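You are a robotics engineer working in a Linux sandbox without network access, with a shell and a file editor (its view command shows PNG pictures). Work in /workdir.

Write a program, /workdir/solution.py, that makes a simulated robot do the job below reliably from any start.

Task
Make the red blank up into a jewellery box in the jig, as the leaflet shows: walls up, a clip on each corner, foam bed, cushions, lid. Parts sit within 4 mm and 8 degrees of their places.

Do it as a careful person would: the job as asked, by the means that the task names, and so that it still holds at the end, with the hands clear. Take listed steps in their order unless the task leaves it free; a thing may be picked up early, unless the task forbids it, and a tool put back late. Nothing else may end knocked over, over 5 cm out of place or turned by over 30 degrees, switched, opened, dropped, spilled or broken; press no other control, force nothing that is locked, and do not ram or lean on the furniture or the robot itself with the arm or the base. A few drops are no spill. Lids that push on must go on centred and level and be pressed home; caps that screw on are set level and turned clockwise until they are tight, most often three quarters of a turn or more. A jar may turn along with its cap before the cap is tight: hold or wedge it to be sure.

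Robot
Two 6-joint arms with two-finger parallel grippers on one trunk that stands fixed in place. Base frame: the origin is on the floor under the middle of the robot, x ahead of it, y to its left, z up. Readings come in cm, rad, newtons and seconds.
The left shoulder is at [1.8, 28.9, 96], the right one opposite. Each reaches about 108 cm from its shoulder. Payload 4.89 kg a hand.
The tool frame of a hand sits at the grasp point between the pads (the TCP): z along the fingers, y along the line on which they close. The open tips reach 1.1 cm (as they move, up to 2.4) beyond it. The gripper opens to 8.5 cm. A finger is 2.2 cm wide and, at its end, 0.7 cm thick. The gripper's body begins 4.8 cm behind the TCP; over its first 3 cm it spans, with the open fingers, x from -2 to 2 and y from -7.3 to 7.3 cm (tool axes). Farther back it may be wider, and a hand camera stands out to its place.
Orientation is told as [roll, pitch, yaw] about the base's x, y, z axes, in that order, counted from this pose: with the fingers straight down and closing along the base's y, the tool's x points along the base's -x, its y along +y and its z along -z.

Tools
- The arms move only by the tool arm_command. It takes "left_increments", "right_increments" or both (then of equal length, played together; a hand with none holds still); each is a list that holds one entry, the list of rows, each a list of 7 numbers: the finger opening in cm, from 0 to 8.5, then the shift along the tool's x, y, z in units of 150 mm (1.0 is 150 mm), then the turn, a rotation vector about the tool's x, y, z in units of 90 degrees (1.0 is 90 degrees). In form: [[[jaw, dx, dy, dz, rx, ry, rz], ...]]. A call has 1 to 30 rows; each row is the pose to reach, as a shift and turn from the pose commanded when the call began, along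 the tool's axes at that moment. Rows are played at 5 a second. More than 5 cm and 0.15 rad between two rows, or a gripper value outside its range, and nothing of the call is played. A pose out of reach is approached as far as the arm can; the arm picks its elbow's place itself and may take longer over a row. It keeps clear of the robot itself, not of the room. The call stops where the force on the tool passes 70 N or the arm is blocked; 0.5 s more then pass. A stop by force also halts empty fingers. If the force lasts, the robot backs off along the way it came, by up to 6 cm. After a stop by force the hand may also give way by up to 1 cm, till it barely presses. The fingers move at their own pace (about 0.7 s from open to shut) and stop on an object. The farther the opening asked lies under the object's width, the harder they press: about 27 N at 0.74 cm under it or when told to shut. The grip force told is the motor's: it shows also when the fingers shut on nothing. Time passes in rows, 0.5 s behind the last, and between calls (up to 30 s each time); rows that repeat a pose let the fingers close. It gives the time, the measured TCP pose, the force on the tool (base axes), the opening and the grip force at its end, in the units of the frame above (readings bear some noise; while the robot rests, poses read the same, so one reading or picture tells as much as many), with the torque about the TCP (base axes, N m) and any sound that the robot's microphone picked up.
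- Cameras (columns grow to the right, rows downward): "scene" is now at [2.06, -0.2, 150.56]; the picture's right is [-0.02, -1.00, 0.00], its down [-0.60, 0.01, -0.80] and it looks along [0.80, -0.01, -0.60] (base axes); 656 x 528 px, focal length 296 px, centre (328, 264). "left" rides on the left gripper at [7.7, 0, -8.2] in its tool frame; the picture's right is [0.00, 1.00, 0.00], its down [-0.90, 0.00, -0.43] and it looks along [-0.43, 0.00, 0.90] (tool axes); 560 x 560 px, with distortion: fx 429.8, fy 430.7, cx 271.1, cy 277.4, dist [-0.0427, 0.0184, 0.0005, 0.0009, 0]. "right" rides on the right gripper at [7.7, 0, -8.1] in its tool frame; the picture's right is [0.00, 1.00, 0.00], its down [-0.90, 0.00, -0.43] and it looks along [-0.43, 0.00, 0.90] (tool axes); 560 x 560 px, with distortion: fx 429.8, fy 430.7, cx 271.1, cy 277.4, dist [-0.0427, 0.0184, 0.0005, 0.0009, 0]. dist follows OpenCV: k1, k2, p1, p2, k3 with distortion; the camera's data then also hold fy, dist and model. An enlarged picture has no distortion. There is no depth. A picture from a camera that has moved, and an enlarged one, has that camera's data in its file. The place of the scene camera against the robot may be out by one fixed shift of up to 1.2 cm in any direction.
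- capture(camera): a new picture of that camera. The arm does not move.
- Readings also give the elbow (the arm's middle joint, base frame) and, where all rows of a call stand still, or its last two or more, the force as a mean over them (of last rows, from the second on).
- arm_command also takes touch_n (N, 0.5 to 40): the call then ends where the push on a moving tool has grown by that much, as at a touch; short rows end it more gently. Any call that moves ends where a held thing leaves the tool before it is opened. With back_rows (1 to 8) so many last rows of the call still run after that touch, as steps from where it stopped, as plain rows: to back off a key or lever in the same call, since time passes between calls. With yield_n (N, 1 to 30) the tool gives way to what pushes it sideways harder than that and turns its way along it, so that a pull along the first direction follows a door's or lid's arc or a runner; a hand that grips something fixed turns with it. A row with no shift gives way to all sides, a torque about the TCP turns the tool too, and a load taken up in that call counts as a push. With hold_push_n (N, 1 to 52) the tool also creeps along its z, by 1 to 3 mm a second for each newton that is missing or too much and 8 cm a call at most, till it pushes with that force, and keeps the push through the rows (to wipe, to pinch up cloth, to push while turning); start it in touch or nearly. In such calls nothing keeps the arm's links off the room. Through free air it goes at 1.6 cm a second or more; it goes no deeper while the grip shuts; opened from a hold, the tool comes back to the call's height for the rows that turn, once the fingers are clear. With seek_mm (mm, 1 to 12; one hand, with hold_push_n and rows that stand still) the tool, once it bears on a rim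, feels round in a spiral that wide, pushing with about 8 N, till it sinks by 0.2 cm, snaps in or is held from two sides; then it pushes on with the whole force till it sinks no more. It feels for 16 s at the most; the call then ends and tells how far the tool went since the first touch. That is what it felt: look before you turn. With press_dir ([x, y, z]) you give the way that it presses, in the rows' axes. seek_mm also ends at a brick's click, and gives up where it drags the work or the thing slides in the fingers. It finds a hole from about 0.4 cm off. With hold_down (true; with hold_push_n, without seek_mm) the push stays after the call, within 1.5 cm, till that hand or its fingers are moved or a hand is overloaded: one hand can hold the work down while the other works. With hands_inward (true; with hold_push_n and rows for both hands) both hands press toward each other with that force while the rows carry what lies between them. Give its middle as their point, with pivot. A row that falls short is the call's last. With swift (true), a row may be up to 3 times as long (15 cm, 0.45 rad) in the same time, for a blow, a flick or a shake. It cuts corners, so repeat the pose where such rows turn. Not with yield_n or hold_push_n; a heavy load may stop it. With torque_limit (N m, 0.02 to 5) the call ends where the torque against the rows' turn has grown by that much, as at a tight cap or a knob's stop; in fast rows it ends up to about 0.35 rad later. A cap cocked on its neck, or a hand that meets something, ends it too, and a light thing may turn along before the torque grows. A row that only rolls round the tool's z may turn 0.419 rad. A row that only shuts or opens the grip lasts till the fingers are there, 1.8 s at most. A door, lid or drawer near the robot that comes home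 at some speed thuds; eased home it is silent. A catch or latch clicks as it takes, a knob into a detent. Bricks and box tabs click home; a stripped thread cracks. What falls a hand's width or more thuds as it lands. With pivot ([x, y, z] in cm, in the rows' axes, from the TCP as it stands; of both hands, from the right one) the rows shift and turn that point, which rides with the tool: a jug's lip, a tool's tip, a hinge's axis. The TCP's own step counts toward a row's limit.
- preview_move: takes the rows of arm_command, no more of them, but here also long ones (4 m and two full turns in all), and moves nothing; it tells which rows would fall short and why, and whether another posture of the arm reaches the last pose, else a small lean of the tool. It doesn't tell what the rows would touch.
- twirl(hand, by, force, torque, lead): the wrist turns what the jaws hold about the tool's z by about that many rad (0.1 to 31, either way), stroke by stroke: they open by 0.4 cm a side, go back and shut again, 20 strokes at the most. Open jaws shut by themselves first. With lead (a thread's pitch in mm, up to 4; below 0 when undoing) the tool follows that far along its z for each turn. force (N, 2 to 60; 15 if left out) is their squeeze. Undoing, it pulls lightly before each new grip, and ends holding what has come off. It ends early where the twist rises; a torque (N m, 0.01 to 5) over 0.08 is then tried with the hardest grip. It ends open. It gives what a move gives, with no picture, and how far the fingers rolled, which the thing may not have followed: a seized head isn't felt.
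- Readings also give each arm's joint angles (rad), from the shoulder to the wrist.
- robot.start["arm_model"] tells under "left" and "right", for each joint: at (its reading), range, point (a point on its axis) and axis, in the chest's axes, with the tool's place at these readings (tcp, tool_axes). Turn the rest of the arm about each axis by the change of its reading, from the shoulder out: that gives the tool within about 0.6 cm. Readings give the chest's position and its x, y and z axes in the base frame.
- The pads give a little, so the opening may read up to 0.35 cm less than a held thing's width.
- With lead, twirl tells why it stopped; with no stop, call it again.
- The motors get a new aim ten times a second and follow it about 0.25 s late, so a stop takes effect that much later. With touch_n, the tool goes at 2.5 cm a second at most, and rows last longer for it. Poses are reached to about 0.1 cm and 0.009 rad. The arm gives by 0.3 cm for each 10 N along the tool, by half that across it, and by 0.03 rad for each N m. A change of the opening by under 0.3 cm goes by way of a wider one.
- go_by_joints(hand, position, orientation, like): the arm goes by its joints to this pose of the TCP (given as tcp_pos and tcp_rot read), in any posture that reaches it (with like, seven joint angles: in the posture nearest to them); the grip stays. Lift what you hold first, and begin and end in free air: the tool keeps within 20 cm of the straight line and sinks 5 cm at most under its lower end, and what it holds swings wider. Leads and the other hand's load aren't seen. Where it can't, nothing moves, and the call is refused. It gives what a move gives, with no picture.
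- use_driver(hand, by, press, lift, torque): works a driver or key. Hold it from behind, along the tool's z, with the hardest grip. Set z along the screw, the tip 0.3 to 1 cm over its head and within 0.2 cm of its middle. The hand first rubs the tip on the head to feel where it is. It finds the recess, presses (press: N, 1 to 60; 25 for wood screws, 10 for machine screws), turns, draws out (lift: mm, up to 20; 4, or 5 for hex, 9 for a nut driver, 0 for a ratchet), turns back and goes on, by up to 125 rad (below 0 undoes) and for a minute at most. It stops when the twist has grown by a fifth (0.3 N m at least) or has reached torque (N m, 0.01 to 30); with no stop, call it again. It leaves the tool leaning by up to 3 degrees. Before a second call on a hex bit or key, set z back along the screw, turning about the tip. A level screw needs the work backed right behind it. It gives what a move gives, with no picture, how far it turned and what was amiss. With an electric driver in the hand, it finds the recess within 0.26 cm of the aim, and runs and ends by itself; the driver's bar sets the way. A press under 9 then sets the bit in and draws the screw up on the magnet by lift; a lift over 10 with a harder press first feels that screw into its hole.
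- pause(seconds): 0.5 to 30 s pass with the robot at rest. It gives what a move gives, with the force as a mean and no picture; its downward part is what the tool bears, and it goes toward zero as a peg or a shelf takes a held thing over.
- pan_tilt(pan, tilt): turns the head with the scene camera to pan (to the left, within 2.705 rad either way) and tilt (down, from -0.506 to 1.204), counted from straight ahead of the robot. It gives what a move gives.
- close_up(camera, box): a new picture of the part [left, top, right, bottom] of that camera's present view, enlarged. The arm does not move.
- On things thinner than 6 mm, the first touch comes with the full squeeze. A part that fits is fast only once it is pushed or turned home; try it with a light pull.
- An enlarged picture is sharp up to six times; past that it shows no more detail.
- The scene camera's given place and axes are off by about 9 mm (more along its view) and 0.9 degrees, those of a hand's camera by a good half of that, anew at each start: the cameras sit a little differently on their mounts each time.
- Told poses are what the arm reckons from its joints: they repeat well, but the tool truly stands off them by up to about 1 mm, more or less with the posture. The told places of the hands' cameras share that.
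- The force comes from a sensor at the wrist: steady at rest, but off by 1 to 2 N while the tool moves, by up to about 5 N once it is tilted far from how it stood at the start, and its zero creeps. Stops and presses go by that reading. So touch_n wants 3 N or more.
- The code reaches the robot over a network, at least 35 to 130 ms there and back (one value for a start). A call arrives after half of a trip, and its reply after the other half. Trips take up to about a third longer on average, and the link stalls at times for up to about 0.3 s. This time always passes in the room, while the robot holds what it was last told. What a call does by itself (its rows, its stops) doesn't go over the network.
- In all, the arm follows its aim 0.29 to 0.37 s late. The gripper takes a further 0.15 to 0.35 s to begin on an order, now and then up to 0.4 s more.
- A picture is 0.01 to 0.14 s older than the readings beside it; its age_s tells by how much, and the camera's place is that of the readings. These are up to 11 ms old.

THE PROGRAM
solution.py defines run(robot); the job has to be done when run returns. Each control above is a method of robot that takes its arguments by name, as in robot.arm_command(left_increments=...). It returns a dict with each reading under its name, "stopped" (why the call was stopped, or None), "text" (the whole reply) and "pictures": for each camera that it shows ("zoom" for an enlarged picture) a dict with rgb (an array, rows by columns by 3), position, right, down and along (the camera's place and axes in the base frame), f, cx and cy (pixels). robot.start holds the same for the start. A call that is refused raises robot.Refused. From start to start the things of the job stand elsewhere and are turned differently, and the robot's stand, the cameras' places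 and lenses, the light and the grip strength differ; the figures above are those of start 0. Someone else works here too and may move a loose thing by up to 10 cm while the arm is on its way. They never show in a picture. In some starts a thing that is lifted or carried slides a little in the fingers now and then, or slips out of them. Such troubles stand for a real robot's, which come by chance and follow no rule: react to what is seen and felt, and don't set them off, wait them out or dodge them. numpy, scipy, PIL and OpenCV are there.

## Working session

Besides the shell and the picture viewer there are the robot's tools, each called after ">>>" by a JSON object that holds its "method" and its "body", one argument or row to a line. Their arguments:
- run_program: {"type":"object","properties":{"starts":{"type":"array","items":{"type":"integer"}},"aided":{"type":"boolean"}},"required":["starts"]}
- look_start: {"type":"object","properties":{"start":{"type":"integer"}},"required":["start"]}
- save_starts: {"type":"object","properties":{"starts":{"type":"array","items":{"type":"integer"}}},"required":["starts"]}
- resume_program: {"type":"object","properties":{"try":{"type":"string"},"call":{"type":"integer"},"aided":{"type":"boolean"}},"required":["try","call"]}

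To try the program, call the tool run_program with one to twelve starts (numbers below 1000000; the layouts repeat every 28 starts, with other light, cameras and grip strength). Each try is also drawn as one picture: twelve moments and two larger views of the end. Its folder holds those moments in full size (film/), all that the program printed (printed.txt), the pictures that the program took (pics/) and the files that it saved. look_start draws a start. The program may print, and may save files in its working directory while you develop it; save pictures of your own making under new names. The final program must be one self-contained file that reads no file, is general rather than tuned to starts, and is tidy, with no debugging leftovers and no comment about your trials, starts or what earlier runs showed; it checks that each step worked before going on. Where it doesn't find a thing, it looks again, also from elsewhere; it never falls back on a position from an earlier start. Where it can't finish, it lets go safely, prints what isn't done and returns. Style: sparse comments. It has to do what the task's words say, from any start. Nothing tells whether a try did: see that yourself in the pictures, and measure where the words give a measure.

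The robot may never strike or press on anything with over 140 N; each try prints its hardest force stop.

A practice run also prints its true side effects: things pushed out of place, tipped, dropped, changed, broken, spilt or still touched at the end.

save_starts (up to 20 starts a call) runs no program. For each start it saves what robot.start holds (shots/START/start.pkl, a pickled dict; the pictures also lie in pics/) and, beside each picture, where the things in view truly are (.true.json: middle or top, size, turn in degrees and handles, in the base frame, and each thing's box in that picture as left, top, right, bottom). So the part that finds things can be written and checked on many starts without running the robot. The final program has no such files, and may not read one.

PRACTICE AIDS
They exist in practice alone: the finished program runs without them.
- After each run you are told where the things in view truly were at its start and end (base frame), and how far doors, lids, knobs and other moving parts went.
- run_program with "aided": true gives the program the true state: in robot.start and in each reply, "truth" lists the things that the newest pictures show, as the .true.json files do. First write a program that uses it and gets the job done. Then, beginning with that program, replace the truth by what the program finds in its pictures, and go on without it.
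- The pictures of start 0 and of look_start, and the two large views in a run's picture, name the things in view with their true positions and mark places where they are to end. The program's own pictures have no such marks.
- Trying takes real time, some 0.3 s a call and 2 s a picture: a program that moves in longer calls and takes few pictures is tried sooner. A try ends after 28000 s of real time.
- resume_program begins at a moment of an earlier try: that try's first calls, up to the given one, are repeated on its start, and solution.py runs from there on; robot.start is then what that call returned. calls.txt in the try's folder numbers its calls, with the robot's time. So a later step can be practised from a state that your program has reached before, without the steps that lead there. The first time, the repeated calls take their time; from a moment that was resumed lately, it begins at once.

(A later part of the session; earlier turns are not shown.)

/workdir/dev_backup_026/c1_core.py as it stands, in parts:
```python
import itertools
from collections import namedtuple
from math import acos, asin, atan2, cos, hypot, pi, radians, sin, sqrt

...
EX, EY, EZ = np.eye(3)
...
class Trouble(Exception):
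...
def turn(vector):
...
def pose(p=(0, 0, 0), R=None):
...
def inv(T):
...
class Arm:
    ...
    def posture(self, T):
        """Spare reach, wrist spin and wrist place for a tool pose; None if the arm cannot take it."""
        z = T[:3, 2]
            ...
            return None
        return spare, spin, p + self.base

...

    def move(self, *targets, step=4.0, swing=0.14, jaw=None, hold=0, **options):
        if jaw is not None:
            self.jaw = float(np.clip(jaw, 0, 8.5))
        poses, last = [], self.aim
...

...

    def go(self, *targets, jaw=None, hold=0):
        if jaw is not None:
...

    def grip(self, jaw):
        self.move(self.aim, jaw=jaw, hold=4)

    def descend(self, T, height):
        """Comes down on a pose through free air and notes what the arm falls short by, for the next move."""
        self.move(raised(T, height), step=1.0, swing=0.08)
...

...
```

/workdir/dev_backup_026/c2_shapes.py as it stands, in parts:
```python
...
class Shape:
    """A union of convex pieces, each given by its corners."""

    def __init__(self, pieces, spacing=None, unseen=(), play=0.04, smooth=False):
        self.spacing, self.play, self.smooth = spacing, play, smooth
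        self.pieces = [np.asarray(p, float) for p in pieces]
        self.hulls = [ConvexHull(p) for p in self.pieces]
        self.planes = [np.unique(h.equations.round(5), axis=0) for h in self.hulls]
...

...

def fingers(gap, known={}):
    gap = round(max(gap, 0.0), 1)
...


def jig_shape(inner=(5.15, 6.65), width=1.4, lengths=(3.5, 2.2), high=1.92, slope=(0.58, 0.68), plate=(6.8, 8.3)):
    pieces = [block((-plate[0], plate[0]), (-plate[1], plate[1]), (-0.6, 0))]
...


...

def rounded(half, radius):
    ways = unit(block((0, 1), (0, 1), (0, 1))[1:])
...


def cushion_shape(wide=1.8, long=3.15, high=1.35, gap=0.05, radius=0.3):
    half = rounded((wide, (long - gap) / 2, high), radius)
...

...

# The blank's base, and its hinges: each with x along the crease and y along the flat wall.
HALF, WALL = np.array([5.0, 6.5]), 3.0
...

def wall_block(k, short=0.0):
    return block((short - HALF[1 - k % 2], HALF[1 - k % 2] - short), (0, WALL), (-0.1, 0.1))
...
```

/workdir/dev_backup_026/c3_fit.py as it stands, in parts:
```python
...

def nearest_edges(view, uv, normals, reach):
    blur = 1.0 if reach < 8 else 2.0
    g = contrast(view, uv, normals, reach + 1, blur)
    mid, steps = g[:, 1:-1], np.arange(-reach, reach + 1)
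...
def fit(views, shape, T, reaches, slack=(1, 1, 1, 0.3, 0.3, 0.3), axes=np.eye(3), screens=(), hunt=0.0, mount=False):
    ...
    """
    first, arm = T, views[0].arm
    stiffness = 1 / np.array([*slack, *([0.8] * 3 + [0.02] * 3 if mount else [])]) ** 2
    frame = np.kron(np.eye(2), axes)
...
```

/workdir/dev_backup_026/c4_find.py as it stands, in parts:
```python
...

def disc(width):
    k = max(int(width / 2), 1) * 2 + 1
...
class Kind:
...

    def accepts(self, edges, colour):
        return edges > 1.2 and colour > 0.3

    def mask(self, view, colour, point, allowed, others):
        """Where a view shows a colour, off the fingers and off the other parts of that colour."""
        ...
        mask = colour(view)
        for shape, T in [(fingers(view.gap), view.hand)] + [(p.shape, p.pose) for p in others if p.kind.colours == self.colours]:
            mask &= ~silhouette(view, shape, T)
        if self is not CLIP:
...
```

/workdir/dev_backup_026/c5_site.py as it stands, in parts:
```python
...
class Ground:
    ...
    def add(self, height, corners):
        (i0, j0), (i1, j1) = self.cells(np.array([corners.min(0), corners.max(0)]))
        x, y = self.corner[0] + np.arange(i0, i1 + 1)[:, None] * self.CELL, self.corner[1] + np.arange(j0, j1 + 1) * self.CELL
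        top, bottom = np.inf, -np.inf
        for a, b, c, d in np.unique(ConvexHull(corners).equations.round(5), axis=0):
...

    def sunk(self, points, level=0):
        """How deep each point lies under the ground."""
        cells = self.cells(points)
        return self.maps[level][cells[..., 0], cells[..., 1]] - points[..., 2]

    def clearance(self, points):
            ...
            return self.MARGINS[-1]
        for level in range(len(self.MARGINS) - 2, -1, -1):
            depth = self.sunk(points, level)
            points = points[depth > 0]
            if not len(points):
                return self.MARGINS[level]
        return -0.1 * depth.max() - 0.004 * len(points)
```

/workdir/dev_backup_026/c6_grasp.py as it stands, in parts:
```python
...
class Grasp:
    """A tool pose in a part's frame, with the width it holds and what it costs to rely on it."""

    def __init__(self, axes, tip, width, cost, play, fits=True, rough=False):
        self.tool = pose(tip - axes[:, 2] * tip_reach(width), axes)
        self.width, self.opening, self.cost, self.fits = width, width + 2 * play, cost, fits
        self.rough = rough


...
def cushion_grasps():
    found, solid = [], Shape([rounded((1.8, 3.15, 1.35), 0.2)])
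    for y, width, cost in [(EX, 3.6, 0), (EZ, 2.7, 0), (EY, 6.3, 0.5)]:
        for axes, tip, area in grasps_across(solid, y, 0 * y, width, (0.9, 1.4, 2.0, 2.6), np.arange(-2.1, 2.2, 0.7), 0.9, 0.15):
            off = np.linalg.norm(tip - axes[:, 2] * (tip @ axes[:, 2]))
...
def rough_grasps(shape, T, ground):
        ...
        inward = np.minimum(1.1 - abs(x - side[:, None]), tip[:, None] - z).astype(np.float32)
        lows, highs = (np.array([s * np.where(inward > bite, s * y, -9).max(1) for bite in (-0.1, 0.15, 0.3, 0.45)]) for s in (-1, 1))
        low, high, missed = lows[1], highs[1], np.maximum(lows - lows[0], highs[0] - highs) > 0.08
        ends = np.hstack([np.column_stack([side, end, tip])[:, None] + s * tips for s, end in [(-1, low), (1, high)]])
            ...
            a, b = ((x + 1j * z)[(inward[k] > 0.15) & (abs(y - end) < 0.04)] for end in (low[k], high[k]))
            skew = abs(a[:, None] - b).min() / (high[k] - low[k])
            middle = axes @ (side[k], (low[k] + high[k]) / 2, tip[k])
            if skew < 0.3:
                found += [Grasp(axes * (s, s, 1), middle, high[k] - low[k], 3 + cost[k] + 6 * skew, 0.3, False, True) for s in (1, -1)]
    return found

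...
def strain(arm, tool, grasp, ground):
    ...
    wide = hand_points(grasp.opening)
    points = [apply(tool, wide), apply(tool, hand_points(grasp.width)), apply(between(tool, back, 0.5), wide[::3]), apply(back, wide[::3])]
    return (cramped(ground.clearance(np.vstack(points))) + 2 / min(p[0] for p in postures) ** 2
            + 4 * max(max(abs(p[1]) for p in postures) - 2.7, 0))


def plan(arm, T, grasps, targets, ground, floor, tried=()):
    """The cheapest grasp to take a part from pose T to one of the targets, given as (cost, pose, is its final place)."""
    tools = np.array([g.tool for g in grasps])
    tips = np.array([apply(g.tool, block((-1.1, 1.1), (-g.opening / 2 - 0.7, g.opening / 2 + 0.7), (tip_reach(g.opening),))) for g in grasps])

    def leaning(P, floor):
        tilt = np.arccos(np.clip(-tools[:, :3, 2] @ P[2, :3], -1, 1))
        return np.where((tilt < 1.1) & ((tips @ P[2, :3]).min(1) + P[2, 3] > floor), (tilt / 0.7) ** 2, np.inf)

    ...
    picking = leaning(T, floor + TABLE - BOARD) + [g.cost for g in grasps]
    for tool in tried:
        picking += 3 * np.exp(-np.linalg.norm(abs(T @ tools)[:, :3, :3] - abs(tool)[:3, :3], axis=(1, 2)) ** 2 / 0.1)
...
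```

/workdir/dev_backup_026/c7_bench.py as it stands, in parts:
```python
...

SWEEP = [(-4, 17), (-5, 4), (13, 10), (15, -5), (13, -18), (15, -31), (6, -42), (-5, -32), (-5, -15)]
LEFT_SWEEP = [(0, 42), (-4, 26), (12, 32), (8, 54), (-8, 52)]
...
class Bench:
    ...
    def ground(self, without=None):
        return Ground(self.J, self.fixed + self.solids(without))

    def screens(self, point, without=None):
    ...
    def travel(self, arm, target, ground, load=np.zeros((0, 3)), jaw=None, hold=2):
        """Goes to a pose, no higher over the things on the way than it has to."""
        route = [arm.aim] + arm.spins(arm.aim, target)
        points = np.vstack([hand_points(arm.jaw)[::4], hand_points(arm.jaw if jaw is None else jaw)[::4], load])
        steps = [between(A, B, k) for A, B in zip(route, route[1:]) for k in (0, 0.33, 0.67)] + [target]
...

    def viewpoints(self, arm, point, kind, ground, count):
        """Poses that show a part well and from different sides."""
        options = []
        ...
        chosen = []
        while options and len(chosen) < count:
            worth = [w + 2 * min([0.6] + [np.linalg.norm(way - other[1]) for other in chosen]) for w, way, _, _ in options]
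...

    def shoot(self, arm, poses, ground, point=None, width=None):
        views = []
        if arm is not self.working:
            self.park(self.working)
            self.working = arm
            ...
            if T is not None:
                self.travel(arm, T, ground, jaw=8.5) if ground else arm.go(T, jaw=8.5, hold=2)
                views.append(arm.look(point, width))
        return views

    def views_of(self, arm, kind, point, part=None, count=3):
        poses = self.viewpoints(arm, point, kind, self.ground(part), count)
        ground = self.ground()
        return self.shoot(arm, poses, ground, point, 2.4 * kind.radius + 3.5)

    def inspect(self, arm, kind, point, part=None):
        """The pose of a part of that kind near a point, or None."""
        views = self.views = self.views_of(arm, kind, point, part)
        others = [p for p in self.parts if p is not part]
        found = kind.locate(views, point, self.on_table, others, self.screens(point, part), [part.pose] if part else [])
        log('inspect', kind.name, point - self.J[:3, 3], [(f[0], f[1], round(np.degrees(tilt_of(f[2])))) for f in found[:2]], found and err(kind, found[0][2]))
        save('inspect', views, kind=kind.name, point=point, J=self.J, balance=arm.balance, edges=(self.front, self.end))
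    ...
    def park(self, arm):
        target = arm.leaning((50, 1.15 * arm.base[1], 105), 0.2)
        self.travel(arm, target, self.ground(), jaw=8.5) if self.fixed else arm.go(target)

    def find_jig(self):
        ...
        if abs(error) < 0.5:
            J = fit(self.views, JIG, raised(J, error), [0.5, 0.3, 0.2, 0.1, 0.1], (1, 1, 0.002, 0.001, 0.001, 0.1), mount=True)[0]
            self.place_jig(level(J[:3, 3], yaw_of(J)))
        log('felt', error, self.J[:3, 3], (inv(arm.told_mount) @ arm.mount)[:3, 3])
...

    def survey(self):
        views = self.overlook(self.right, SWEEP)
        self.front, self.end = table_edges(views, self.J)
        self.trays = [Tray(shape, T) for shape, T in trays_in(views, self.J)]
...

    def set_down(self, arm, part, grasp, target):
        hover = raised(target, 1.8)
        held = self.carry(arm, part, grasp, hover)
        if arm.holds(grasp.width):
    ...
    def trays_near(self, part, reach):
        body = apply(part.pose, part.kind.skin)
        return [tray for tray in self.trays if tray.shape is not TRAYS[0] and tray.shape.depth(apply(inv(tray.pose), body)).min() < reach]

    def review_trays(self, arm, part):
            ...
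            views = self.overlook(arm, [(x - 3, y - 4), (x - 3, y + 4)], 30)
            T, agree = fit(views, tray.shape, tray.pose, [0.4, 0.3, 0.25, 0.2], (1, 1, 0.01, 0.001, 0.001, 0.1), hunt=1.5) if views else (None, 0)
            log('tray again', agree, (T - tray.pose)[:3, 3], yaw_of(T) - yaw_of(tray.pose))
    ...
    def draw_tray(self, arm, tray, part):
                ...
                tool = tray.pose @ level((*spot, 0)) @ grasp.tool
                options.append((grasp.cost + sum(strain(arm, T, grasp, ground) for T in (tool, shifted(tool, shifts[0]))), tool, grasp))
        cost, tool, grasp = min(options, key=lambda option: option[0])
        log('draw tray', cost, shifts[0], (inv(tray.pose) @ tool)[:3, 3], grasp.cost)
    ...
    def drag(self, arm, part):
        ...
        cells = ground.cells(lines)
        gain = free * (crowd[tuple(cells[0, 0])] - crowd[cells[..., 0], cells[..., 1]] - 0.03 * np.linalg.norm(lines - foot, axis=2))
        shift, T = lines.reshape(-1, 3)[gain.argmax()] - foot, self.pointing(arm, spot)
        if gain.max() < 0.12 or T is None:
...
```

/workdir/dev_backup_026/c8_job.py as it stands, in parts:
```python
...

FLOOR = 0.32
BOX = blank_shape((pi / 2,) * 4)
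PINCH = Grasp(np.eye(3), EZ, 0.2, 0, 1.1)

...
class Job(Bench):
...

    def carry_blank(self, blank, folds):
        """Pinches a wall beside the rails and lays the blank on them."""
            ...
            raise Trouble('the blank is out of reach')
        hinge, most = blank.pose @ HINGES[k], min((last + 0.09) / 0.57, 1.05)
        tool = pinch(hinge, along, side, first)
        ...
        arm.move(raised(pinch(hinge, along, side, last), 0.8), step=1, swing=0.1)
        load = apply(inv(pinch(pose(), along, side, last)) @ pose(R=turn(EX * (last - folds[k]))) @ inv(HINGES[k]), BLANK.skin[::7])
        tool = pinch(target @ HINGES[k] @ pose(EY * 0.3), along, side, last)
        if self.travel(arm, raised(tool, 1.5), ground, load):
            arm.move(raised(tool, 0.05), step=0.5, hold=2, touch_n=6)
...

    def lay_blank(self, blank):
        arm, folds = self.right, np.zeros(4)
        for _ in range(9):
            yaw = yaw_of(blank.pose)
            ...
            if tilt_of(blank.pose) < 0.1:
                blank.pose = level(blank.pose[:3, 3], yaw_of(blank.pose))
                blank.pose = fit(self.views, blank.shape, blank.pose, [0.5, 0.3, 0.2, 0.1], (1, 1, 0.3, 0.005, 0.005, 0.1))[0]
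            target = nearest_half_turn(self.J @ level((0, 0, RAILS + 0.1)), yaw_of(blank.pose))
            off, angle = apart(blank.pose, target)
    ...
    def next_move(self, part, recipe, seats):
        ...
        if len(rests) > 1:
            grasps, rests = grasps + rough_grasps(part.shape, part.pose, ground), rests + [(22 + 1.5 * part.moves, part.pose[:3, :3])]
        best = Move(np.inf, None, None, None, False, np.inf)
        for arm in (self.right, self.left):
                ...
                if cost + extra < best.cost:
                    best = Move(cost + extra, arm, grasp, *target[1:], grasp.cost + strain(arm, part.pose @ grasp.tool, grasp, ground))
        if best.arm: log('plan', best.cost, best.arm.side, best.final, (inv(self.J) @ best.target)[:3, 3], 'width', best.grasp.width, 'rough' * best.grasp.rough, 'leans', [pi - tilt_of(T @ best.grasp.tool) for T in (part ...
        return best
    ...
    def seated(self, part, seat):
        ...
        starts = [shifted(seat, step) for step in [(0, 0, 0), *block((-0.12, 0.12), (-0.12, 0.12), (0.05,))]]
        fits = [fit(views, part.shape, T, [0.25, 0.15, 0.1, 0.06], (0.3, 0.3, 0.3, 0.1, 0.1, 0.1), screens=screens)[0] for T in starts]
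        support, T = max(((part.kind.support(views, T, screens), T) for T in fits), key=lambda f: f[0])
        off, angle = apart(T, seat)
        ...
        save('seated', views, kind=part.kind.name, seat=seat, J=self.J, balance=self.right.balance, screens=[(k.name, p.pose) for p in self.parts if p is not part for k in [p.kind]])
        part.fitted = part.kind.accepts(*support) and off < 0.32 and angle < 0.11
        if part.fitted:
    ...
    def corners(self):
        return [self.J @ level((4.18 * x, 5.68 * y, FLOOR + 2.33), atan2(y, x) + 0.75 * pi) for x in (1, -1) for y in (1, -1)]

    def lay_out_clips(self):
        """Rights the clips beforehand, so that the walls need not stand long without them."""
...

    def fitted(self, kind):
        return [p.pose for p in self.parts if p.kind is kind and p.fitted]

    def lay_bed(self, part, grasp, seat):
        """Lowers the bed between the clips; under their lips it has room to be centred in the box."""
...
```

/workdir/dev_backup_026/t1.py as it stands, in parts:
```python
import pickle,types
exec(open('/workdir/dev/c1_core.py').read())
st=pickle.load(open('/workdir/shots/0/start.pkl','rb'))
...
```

```bash
cd /workdir/dev; cat > /tmp/p.py <<'E'
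exec(open('ed.py').read())
# ---- core
sub('c1_core.py',"import itertools\nfrom collections import namedtuple\n",'''"""Makes up a jewellery box in the jig: walls, corner clips, foam bed, cushions, lid.

Every part is located by fitting its shape to pictures of the hand cameras, laid down anew until one grip takes it
to its seat, put in by touch, and looked at there before the next one is fetched.
"""
import itertools
from collections import namedtuple
from functools import lru_cache
''')
sub('c1_core.py','''"""Spare reach, wrist spin and wrist place for a tool pose; None if the arm cannot take it."""''','''"""Spare reach and wrist spin for a tool pose; None if the arm cannot take it."""''')
sub('c1_core.py',"return spare, spin, p + self.base","return spare, spin")
sub('c1_core.py','''    def move(self, *targets, step=4.0, swing=0.14, jaw=None, hold=0, **options):
''','''    def move(self, *targets, step=4.0, swing=0.14, jaw=None, hold=0, **options):
        """Goes straight from target to target, by rows of at most that step and swing."""
''')
cut('c1_core.py',"    def go(self, *targets","    def grip(",'''    def go(self, target, jaw=None, hold=0):
        return self.move(*self.spins(self.aim, target), step=4.7, swing=0.145, jaw=jaw, hold=hold)

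''')
sub('c1_core.py','''"""Comes down on a pose through free air and notes what the arm falls short by, for the next move."""''',
    '''"""Comes down on a pose through free air, so that the next move starts from where the tool really is."""''')
# ---- shapes
cut('c2_shapes.py',"def fingers(gap","def jig_shape",'''@lru_cache(maxsize=None)
def finger_shape(gap):
    return Shape(finger_pieces(gap))


def fingers(gap):
    return finger_shape(round(max(gap, 0.0), 1))


@lru_cache(maxsize=None)
def hand_skin(gap):
    wrist = [(5.5 * cos(a), 5.5 * sin(a), z) for a in np.arange(12) * pi / 6 for z in (-7.4, -20)]
    camera = block((4, 10.5), (-2.5, 2.5), (-6.5, -13))
    tips, rest = fingers(gap).skin(0.25), Shape(finger_pieces(gap) + [wrist, camera]).skin(0.9)
    edge = tip_reach(gap) - 2.0
    return np.vstack([tips[tips[:, 2] > edge], rest[rest[:, 2] <= edge]]).astype(np.float32)


def hand_points(gap):
    """Points on the fingers, closely spaced at the tips, and on the hand's body and camera."""
    return hand_skin(round(gap, 1))


# Heights over the jig's plate.
RAILS, FLOOR, BOARD, TABLE = 1.92, 0.32, -0.68, -2.08


''')
cut('c2_shapes.py',"def jig_shape","def rounded",'''def jig_shape():
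    """A plate with four bevelled rails, on its base; the origin is in the middle of the plate's top."""
    pieces = [block((-6.8, 6.8), (-8.3, 8.3), (-0.6, 0))]
    for k, (inner, length) in enumerate([(5.15, 3.5), (6.65, 2.2)]):
        profile = [(0, 0), (1.4, 0), (1.4, RAILS), (0.58, RAILS), (0, RAILS - 0.68)]
        rail = prism(profile, -length, length) + EY * inner
        pieces += [(rail if k else swapped(rail)) * (s, s, 1) for s in (1, -1)]
    pieces += [block((-7.8, 7.8), (-4.9, 4.9), (-0.6, -0.05)), block((-4.0, 4.0), (-9.3, 9.3), (-0.6, -0.05)),
               block((-12, 12), (-12, 12), (-2, -0.6))]
    return Shape(pieces, 0.35, unseen=(5, 6, 7))


def clip_shape():
    """An L-shaped channel, open below, with its outer corner toward -x, -y."""
    long, high = 2.4, 1.6
    outer = prism([(0, -high), (0, -0.25), (0.26, -0.25), (0.26, -1.32), (0.09, -high)], 0, long)
    top = prism([(0, -0.25), (0, -0.11), (0.11, 0), (0.72, 0), (0.72, -0.25)], 0.11, long)
    lip = prism([(0.5, -0.25), (0.72, -0.25), (0.72, -1.12), (0.63, -1.12), (0.5, -0.85)], 0.5, long)
    pieces = [p + (-long / 2, -long / 2, high / 2) for q in (outer, top, lip) for p in (q, swapped(q))]
    return Shape(pieces, 0.12, play=0.02)


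''')
cut('c2_shapes.py',"def cushion_shape","# The blank's base",'''def cushion_shape():
    """Two rounded halves with a slit between them."""
    half = rounded((1.8, 1.55, 1.35), 0.3)
    return Shape([half + EY * s * 1.6 for s in (1, -1)], 0.2, smooth=True)


def bed_shape():
    """A frame with a bar between its two pockets."""
    z = (-0.8, 0.8)
    side, end = block((-6.05, 6.05), (3.25, 4.55), z), block((4.65, 6.05), (-3.25, 3.25), z)
    return Shape([block((-0.85, 0.85), (-3.25, 3.25), z)] + [p * (s, s, 1) for s in (1, -1) for p in (side, end)], 0.35)


def lid_shape():
    """The origin is in the middle of the top face, under the knot."""
    body, ribbon = block((-7.25, 7.25), (-5.75, 5.75), (-1.5, 0)), block((-0.74, 0.74), (-5.75, 5.75), (0, 0.02))
    knot = block((-0.8, 0.8), (-1, 1), (0, 2))
    loop = np.vstack([block((0.8,), (-0.5, 0.5), (0.5, 1.4)), block((3.6,), (-1.4, 1.4), (0.2, 1.7))])
    return Shape([body, ribbon, knot, loop, loop * (-1, 1, 1)], 0.35, unseen=(2, 3, 4))


''')
cut('c2_shapes.py',"def wall_block",None,'''def blank_shape(folds=(0, 0, 0, 0), unseen=()):
    """The blank with its near, right, far and left walls folded up by these angles."""
    walls = [apply(HINGES[k] @ pose(R=turn(EX * fold)), block((-1, 1), (0, WALL), (-0.1, 0.1)) * (length - 0.15, 1, 1))
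             for k, (fold, length) in enumerate(zip(folds, HALF[[1, 0, 1, 0]]))]
    return Shape(walls + [block((-HALF[0], HALF[0]), (-HALF[1], HALF[1]), (-0.1, 0.1))], 0.4, unseen)


def tray_shape(a, b, high, wall):
    """An open box with its origin under the middle of its floor."""
    sides = block((a - wall, a), (-b, b), (0, high)), block((-a, a), (b - wall, b), (0, high))
    floor = block((-a, a), (-b, b), (0, 0.2))
    return Shape([p * (s, s, 1) for s in (1, -1) for p in sides] + [floor], 0.5, unseen=(4,), play=0.08)


JIG = jig_shape()
BOX = blank_shape((pi / 2,) * 4)
TRAYS = [tray_shape(7.5, 8.5, 7.0, 0.8), tray_shape(6.25, 5.75, 1.6, 0.25), tray_shape(5.9, 5.4, 1.85, 0.25)]
# In the jig's frame: the jig with its board and the blank's stand, and the back of the bench, which the hands avoid.
FIXTURE = Shape(JIG.pieces[:7] + [block((-13.5, 9.5), (-39, 44), (TABLE, BOARD)),
                                  block((-5.3, 1.3), (17.3, 23.7), (BOARD, RAILS))])
BEHIND = Shape([block((29, 45), (-70, 70), (TABLE, 24))])
''')
sub('c2_shapes.py','''    """A union of convex pieces, each given by its corners."""
''','''    """A union of convex pieces, each given by its corners.

    spacing: between the points on its edges. unseen: pieces whose edges are not to be looked for.
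    play: how far a real edge may lie off. smooth: only its outline shows.
    """
''')
# ---- fit
sub('c3_fit.py',"    first, arm = T, views[0].arm\n","    if not views:\n        return T, 0.0\n    first, arm = T, views[0].arm\n")
sub('c3_fit.py','''def nearest_edges(view, uv, normals, reach):
''','''def nearest_edges(view, uv, normals, reach):
    """Along each normal, the offset of the likeliest edge in the picture, and how far to trust it."""
''')
# ---- find
sub('c4_find.py','''        for shape, T in [(fingers(view.gap), view.hand)] + [(p.shape, p.pose) for p in others if p.kind.colours == self.colours]:
''','''        alike = [(p.shape, p.pose) for p in others if p.kind.colours == self.colours]
        for shape, T in [(fingers(view.gap), view.hand)] + alike:
''')
sub('c4_find.py','''    def accepts(self, edges, colour):
        return edges > 1.2 and colour > 0.3

''','')
sub('c4_find.py','''def disc(width):''','''def convincing(edges, colour):
    return edges > 1.2 and colour > 0.3


def disc(width):''')
for f in ('c7_bench.py','c8_job.py'):
    s=open(f).read().replace('part.kind.accepts(','convincing(').replace('kind.accepts(','convincing('); open(f,'w').write(s)
# ---- site
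sub('c5_site.py','''        x, y = self.corner[0] + np.arange(i0, i1 + 1)[:, None] * self.CELL, self.corner[1] + np.arange(j0, j1 + 1) * self.CELL
''','''        x = self.corner[0] + np.arange(i0, i1 + 1)[:, None] * self.CELL
        y = self.corner[1] + np.arange(j0, j1 + 1) * self.CELL
''')
sub('c5_site.py','''    def sunk(self, points, level=0):
        """How deep each point lies under the ground."""
        cells = self.cells(points)
        return self.maps[level][''','''    def sunk(self, points, margin=0):
        """How deep each point lies under the ground, taken with the margin of that index."""
        cells = self.cells(points)
        return self.maps[margin][''')
sub('c5_site.py','''        for level in range(len(self.MARGINS) - 2, -1, -1):
            depth = self.sunk(points, level)''','''        for margin in range(len(self.MARGINS) - 2, -1, -1):
            depth = self.sunk(points, margin)''')
sub('c5_site.py',"return self.MARGINS[level]","return self.MARGINS[margin]")
# ---- grasp
sub('c6_grasp.py','''    """A tool pose in a part's frame, with the width it holds and what it costs to rely on it."""
''','''    """A tool pose in a part's frame, with the width it holds and what it costs to rely on it.

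    play: room beside each finger. fits: the part can be seated with it. rough: it holds on corners only.
    """
''')
sub('c6_grasp.py','''        self.width, self.opening, self.cost, self.fits = width, width + 2 * play, cost, fits
        self.rough = rough
''','''        self.width, self.opening = width, width + 2 * play
        self.cost, self.fits, self.rough = cost, fits, rough
''')
sub('c6_grasp.py','''    found, solid = [], Shape([rounded((1.8, 3.15, 1.35), 0.2)])
''','''    found, depths, sides = [], (0.9, 1.4, 2.0, 2.6), np.arange(-2.1, 2.2, 0.7)
    solid = Shape([rounded((1.8, 3.15, 1.35), 0.2)])
''')
sub('c6_grasp.py',"width, (0.9, 1.4, 2.0, 2.6), np.arange(-2.1, 2.2, 0.7), 0.9, 0.15)","width, depths, sides, 0.9, 0.15)")
sub('c6_grasp.py','''        lows, highs = (np.array([s * np.where(inward > bite, s * y, -9).max(1) for bite in (-0.1, 0.15, 0.3, 0.45)]) for s in (-1, 1))
''','''        bitten = inward > np.float32([-0.1, 0.15, 0.3, 0.45])[:, None, None]
        lows, highs = np.where(bitten, y, 9).min(2), np.where(bitten, y, -9).max(2)
''')
sub('c6_grasp.py','''            skew = abs(a[:, None] - b).min() / (high[k] - low[k])
            middle = axes @ (side[k], (low[k] + high[k]) / 2, tip[k])
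            if skew < 0.3:
                found += [Grasp(axes * (s, s, 1), middle, high[k] - low[k], 3 + cost[k] + 6 * skew, 0.3, False, True) for s in (1, -1)]
''','''            middle, width = axes @ (side[k], (low[k] + high[k]) / 2, tip[k]), high[k] - low[k]
            skew = abs(a[:, None] - b).min() / width
            if skew < 0.3:
                found += [Grasp(axes * (s, s, 1), middle, width, 3 + cost[k] + 6 * skew, 0.3, fits=False, rough=True)
                          for s in (1, -1)]
''')
sub('c6_grasp.py','''    points = [apply(tool, wide), apply(tool, hand_points(grasp.width)), apply(between(tool, back, 0.5), wide[::3]), apply(back, wide[::3])]
''','''    points = [apply(tool, wide), apply(tool, hand_points(grasp.width)),
              apply(between(tool, back, 0.5), wide[::3]), apply(back, wide[::3])]
''')
sub('c6_grasp.py','''    tips = np.array([apply(g.tool, block((-1.1, 1.1), (-g.opening / 2 - 0.7, g.opening / 2 + 0.7), (tip_reach(g.opening),))) for g in grasps])
''','''    square = block((-1, 1), (-1, 1), (1,))
    tips = np.array([apply(g.tool, square * (1.1, g.opening / 2 + 0.7, tip_reach(g.opening))) for g in grasps])
''')
sub('c6_grasp.py',"floor, tried=()):","floor, misses):")
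sub('c6_grasp.py',"for tool in tried:","for tool in misses:")
sub('c6_grasp.py','''    def leaning(P, floor):
        tilt = np.arccos(np.clip(-tools[:, :3, 2] @ P[2, :3], -1, 1))
        return np.where((tilt < 1.1) & ((tips @ P[2, :3]).min(1) + P[2, 3] > floor)''','''    def leaning(P, lowest):
        tilt = np.arccos(np.clip(-tools[:, :3, 2] @ P[2, :3], -1, 1))
        return np.where((tilt < 1.1) & ((tips @ P[2, :3]).min(1) + P[2, 3] > lowest)''')
# ---- bench
sub('c7_bench.py',"SWEEP = [(-4, 17)","# Places in the jig's frame that each hand looks down on to search the bench.\nSWEEP = [(-4, 17)")
sub('c7_bench.py','''            J = fit(self.views, JIG, raised(J, error), [0.5, 0.3, 0.2, 0.1, 0.1], (1, 1, 0.002, 0.001, 0.001, 0.1), mount=True)[0]
''','''            slack = (1, 1, 0.002, 0.001, 0.001, 0.1)
            J = fit(self.views, JIG, raised(J, error), [0.5, 0.3, 0.2, 0.1, 0.1], slack, mount=True)[0]
''')
sub('c7_bench.py','''        return [tray for tray in self.trays if tray.shape is not TRAYS[0] and tray.shape.depth(apply(inv(tray.pose), body)).min() < reach]
''','''        shallow = [tray for tray in self.trays if tray.shape is not TRAYS[0]]
        return [tray for tray in shallow if tray.shape.depth(apply(inv(tray.pose), body)).min() < reach]
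''')
sub('c7_bench.py','''(1, 1, 0.01, 0.001, 0.001, 0.1), hunt=1.5) if views else (None, 0)''','''(1, 1, 0.01, 0.001, 0.001, 0.1), hunt=1.5)''')
sub('c7_bench.py','''                options.append((grasp.cost + sum(strain(arm, T, grasp, ground) for T in (tool, shifted(tool, shifts[0]))), tool, grasp))
''','''                cost = grasp.cost + sum(strain(arm, T, grasp, ground) for T in (tool, shifted(tool, shifts[0])))
                options.append((cost, tool, grasp))
''')
sub('c7_bench.py','''        gain = free * (crowd[tuple(cells[0, 0])] - crowd[cells[..., 0], cells[..., 1]] - 0.03 * np.linalg.norm(lines - foot, axis=2))
''','''        relief = crowd[tuple(cells[0, 0])] - crowd[cells[..., 0], cells[..., 1]]
        gain = free * (relief - 0.03 * np.linalg.norm(lines - foot, axis=2))
''')
sub('c7_bench.py','''        views = self.views = self.views_of(arm, kind, point, part)
''','''        views = self.views = self.views_of(arm, kind, point, part)
        if not views:
            return None
''')
sub('c7_bench.py','''    def shoot(self, arm, poses, ground, point=None, width=None):
        views = []
''','''    def shoot(self, arm, poses, ground, point=None, width=None):
        """Takes a picture from each pose, with the other arm out of the way."""
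        views = []
''')
sub('c7_bench.py','''                self.travel(arm, T, ground, jaw=8.5) if ground else arm.go(T, jaw=8.5, hold=2)
''','''                self.travel(arm, T, ground, jaw=8.5)
''')
sub('c7_bench.py','''        target = arm.leaning((50, 1.15 * arm.base[1], 105), 0.2)
        self.travel(arm, target, self.ground(), jaw=8.5) if self.fixed else arm.go(target)
''','''        self.travel(arm, arm.leaning((50, 1.15 * arm.base[1], 105), 0.2), self.ground(), jaw=8.5)
''')
sub('c7_bench.py','''        return Ground(self.J, self.fixed + self.solids(without))
''','''        return Ground(self.J, self.fixed + self.solids(without)) if self.fixed else None
''')
sub('c7_bench.py','''        route = [arm.aim] + arm.spins(arm.aim, target)
''','''        if ground is None:
            return arm.go(target, jaw, hold)
        route = [arm.aim] + arm.spins(arm.aim, target)
''')
sub('c7_bench.py','''def views_of(self, arm, kind, point, part=None, count=3):
        poses = self.viewpoints(arm, point, kind, self.ground(part), count)
        ground = self.ground()
        return self.shoot(arm, poses, ground, point, 2.4 * kind.radius + 3.5)''','''def views_of(self, arm, kind, point, part):
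        poses = self.viewpoints(arm, point, kind, self.ground(part))
        return self.shoot(arm, poses, self.ground(), point, 2.4 * kind.radius + 3.5)''')
sub('c7_bench.py','''def viewpoints(self, arm, point, kind, ground, count):
        """Poses that show''','''def viewpoints(self, arm, point, kind, ground):
        """Three poses that show''')
sub('c7_bench.py',"len(chosen) < count:","len(chosen) < 3:")
sub('c7_bench.py','''    def set_down(self, arm, part, grasp, target):
''','''    def set_down(self, arm, part, grasp, target):
        """Lays a gripped part down by touch and lets go of it."""
''')
sub('c7_bench.py','''    def survey(self):
''','''    def survey(self):
        """Maps the table's edges, the trays and all the parts."""
''')
# ---- job
sub('c8_job.py',"FLOOR = 0.32\nBOX = blank_shape((pi / 2,) * 4)\n","")
cut('c8_job.py',"    def carry_blank","        hinge, most =",'''    def plan_pinch(self, blank, ground):
        """The wall, the place along it, the hand's side and its two pitches for carrying the blank, and the target."""
        options = []
        for k, end, side, half in itertools.product(range(4), (1, -1), (1, -1), (0, pi)):
            along, target = end * (HALF[1 - k % 2] - 1.45), self.J @ level((0, 0, RAILS + 0.1), half)
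            cost, pitches = apart(blank.pose, target)[1], (0.44, 0.56, 0.7, 0.84)
            (here, first), (there, last) = (
                min((strain(self.right, pinch(T @ HINGES[k], along, side, t), PINCH, ground) + t, t) for t in pitches)
                for T in (blank.pose, target))
            options.append((cost + here + there, k, along, side, first, last, target))
        cost, *best = min(options, key=lambda option: option[0])
        log('pinch', cost, best[:5])
        if cost == np.inf:
            raise Trouble('the blank is out of reach')
        return best

    def carry_blank(self, blank, folds):
        """Pinches a wall beside the rails and lays the blank on them."""
        arm, ground = self.right, self.ground(blank)
        k, along, side, first, last, target = self.plan_pinch(blank, ground)
''')
sub('c8_job.py','''        load = apply(inv(pinch(pose(), along, side, last)) @ pose(R=turn(EX * (last - folds[k]))) @ inv(HINGES[k]), BLANK.skin[::7])
''','''        held = inv(pinch(pose(), along, side, last)) @ pose(R=turn(EX * (last - folds[k]))) @ inv(HINGES[k])
''')
sub('c8_job.py',"ground, load):","ground, apply(held, BLANK.skin[::7])):")
sub('c8_job.py','''                blank.pose = level(blank.pose[:3, 3], yaw_of(blank.pose))
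                blank.pose = fit(self.views, blank.shape, blank.pose, [0.5, 0.3, 0.2, 0.1], (1, 1, 0.3, 0.005, 0.005, 0.1))[0]
''','''                flat = level(blank.pose[:3, 3], yaw_of(blank.pose))
                blank.pose = fit(self.views, blank.shape, flat, [0.5, 0.3, 0.2, 0.1], (1, 1, 0.3, 0.005, 0.005, 0.1))[0]
''')
sub('c8_job.py','''    def lay_blank(self, blank):
''','''    def lay_blank(self, blank):
        """Carries and slides the blank until it is seen to lie square on the rails."""
''')
sub('c8_job.py','''            grasps, rests = grasps + rough_grasps(part.shape, part.pose, ground), rests + [(22 + 1.5 * part.moves, part.pose[:3, :3])]
''','''            grasps = grasps + rough_grasps(part.shape, part.pose, ground)
            rests = rests + [(22 + 1.5 * part.moves, part.pose[:3, :3])]
''')
sub('c8_job.py','''                    best = Move(cost + extra, arm, grasp, *target[1:], grasp.cost + strain(arm, part.pose @ grasp.tool, grasp, ground))
''','''                    risk = grasp.cost + strain(arm, part.pose @ grasp.tool, grasp, ground)
                    best = Move(cost + extra, arm, grasp, *target[1:], risk)
''')
sub('c8_job.py','''        fits = [fit(views, part.shape, T, [0.25, 0.15, 0.1, 0.06], (0.3, 0.3, 0.3, 0.1, 0.1, 0.1), screens=screens)[0] for T in starts]
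''','''        slack = (0.3, 0.3, 0.3, 0.1, 0.1, 0.1)
        fits = [fit(views, part.shape, T, [0.25, 0.15, 0.1, 0.06], slack, screens=screens)[0] for T in starts]
''')
sub('c8_job.py','''        return [self.J @ level((4.18 * x, 5.68 * y, FLOOR + 2.33), atan2(y, x) + 0.75 * pi) for x in (1, -1) for y in (1, -1)]
''','''        return [self.J @ level((4.18 * x, 5.68 * y, FLOOR + 2.33), atan2(y, x) + 0.75 * pi)
                for x in (1, -1) for y in (1, -1)]
''')
sub('c8_job.py','''    def fitted(self, kind):
        return [p.pose for p in self.parts if p.kind is kind and p.fitted]

''','')
sub('c8_job.py','''    def plan_pinch(''','''    def fitted(self, kind):
        return [p.pose for p in self.parts if p.kind is kind and p.fitted]

    def plan_pinch(''')
E
python3 /tmp/p.py && python3 final.py && cat > t90.py <<'E'
import glob,numpy as np,pickle,types
def env(d):
    g={'log':lambda *a:None,'save':lambda *a,**k:None}
    for f in sorted(glob.glob(d+'/c[0-9]_*.py')): exec(compile(open(f).read(),f,'exec'),g)
    return g
A,B=env('/workdir/dev_backup_026'),env('/workdir/dev')
for n in ('JIG','FIXTURE','BEHIND','BOX','CLIP','CUSHION','BED','LID','BLANK'):
    a,b=A[n],B[n]; a,b=getattr(a,'shape',a),getattr(b,'shape',b)
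    print(n,max(abs(p-q).max() for p,q in zip(a.pieces,b.pieces)),len(a.pieces)==len(b.pieces),len(getattr(a,'points',())),len(getattr(b,'points',())),a.play==b.play)
for a,b in zip(A['TRAYS'],B['TRAYS']): print(abs(a.points-b.points).max())
print(abs(A['hand_points'](2.43)-B['hand_points'](2.43)).max(),len(A['clip_grasps']()),len(B['clip_grasps']()),len(A['cushion_grasps']()),len(B['cushion_grasps']()))
r=[]
for g in (A,B):
    J=np.eye(4); gr=g['Ground'](J,[(g['FIXTURE'],J)]); T=g['pose']((0,-20,0.3),g['turn']((0.5,1.0,0.2)))
    r.append(np.array([[*x.tool.ravel(),x.width,x.cost] for x in g['rough_grasps'](g['CLIP'].shape,T,gr)]))
print(r[0].shape,r[1].shape,r[0].shape==r[1].shape and abs(r[0]-r[1]).max())
import ast,re
s=open('/workdir/solution.py').read(); t=ast.parse(s)
names=[n.name for n in ast.walk(t) if isinstance(n,(ast.FunctionDef,ast.ClassDef))]+[x.id for n in t.body if isinstance(n,ast.Assign) for x in ast.walk(n.targets[0]) if isinstance(x,ast.Name)]+[a.name for n in t.body if isinstance(n,(ast.Import,ast.ImportFrom)) for a in n.names]
print('unused',[n for n in names if len(re.findall(r'\b%s\b'%n,s))<2])
for fn in ast.walk(t):
    if isinstance(fn,ast.FunctionDef):
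        st={x.id for x in ast.walk(fn) if isinstance(x,ast.Name) and isinstance(x.ctx,ast.Store)}|{a.arg for a in fn.args.args}; ld={x.id for x in ast.walk(fn) if isinstance(x,ast.Name) and isinstance(x.ctx,ast.Load)}
        if st-ld-{'_','self'}: print(fn.name,st-ld)
E
python3 t90.py
```

```text
1789 lines
JIG 0.0 True 700 700 True
FIXTURE 0.0 True 0 0 True
BEHIND 0.0 True 0 0 True
BOX 0.0 True 562 562 True
CLIP 1.1102230246251565e-16 True 508 508 True
CUSHION 4.440892098500626e-16 True 976 976 True
BED 0.0 True 520 520 True
LID 0.0 True 422 422 True
BLANK 0.0 True 336 336 True
0.0
0.0
0.0
0.0 4220 4220 2516 2516
(3826, 18) (3826, 18) 0.0
unused ['numpy']
table_edges {'r'}
sightings {'n', '_'}
gather {'worth'}
slide_blank {'pressed'}
lower {'attempt'}
```

```bash
cd /workdir/dev; ls; wc -l c*.py; cat final.py; cat build.sh
```

```text
bedT.pkl
build.sh
c1_core.py
c2_shapes.py
c3_fit.py
c4_find.py
c5_site.py
c6_grasp.py
c7_bench.py
c8_job.py
clipT.pkl
cushionT.pkl
dbg.py
e_0.py
e_1.py
e_2.py
e_3.py
e_4.py
e_5.py
e_6.py
e_7.py
e_8.py
e_blank.py
e_survey.py
e_sv.py
ed.py
explib.py
final.py
lcalT.pkl
lg.sh
lidT.pkl
mont.py
off.py
t1.py
t10.py
t11.py
t12.py
t13.py
t14.py
t15.py
t16.py
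t17.py
t18.py
t19.py
t2.py
t20.py
t21.py
t3.py
t4.py
t5.py
t6.py
t64.py
t68.py
t69.py
t7.py
t70.py
t71.py
t72.py
t73.py
t74.py
t75.py
t76.py
t77.py
t78.py
t8.py
t80.py
t81.py
t82.py
t83.py
t84.py
t85.py
t86.py
t87.py
t88.py
t89.py
t9.py
t90.py
  242 c1_core.py
  208 c2_shapes.py
  118 c3_fit.py
  188 c4_find.py
  155 c5_site.py
  143 c6_grasp.py
  416 c7_bench.py
  361 c8_job.py
 1831 total
import glob,re,ast
src=''.join(open(f).read() for f in sorted(glob.glob('/workdir/dev/c[0-9]_*.py')))
out=[l for l in src.split('\n') if not re.match(r'\s*(log\(|save\(|checkpoint\(|robot = Spy|if \S+: log\(|astray =)',l)]
s='\n'.join(out); ast.parse(s)
open('/workdir/solution.py','w').write(s)
for i,l in enumerate(out,1):
    if len(l)>125: print(i,len(l),l.strip()[:110])
print(len(out),'lines')
#!/bin/bash
cd /workdir; cat dev/c[0-9]_*.py dev/dbg.py dev/$1 > solution.py; python -c "import ast;ast.parse(open('solution.py').read())"
```

```bash
cd /workdir/dev; grep -n "pressed" c*.py; grep -n "attempt" c*.py; grep -n "worth" c*.py; python3 t90.py
```

```text
c8_job.py:89:        pressed = arm.pose
c8_job.py:91:        log('slid', arm.force, (inv(target @ inv(blank.pose) @ pressed) @ arm.pose)[:3, 3])
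c8_job.py:249:            # The walls' spring works the box up out of the jig unless it is pressed home again.
c8_job.py:299:        log('pressed', walls(self.right), [(t['centre'], t['yaw'], t['tilt']) for t in truth('corner clip')])
c3_fit.py:93:        for attempt in range(4):
c3_fit.py:108:                width = 1e3 if hunt and not round_ and not attempt else pixels / 3
c8_job.py:257:        for attempt in range(8):
c3_fit.py:48:    worth = peaks * np.minimum(mid, 0.25) * np.exp(-(steps / (0.8 * reach)) ** 2)
c3_fit.py:49:    i, k = np.arange(len(uv)), worth.argmax(1)
c4_find.py:144:        worth = (areas * np.exp(-(np.linalg.norm(middles - view.project(point), axis=1) / size) ** 2))[1:]
c4_find.py:145:        if n < 2 or worth.max() < 0.04 * size ** 2:
c4_find.py:147:        return (labels == worth.argmax() + 1) & (mask > 0)
c5_site.py:101:        worth, points = np.array([h[0] for h in hits]) + 1e-3, np.array([h[1] for h in hits])
c5_site.py:103:        group = near[(near @ worth).argmax()]
c5_site.py:104:        places.append((worth[group].sum(), np.average(points[group], axis=0, weights=worth[group] ** 2)))
c7_bench.py:92:            worth = [w + 2 * min([0.6] + [np.linalg.norm(way - other[1]) for other in chosen]) for w, way, _, _ in options]
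c7_bench.py:93:            chosen.append(options.pop(int(np.argmax(worth))))
c7_bench.py:176:        for worth, point in sightings(views, kind, self.J[2, 3] + z, self.on_table, self.parts)[:count + 5]:
c7_bench.py:289:        worth = (np.minimum(self.ground(part).room(points) - part.kind.radius, 4.5)
c7_bench.py:292:            worth -= 3 * (np.linalg.norm(points - tool[:3, 3], axis=1) < 7)
c7_bench.py:295:            spot = points[worth.argmax()]
c7_bench.py:296:            worth[np.linalg.norm(points - spot, axis=1) < 8] -= 10
JIG 0.0 True 700 700 True
FIXTURE 0.0 True 0 0 True
BEHIND 0.0 True 0 0 True
BOX 0.0 True 562 562 True
CLIP 1.1102230246251565e-16 True 508 508 True
CUSHION 4.440892098500626e-16 True 976 976 True
BED 0.0 True 520 520 True
LID 0.0 True 422 422 True
BLANK 0.0 True 336 336 True
0.0
0.0
0.0
0.0 4220 4220 2516 2516
(3826, 18) (3826, 18) 0.0
unused ['numpy']
table_edges {'r'}
sightings {'_', 'n'}
gather {'worth'}
slide_blank {'pressed'}
lower {'attempt'}
```

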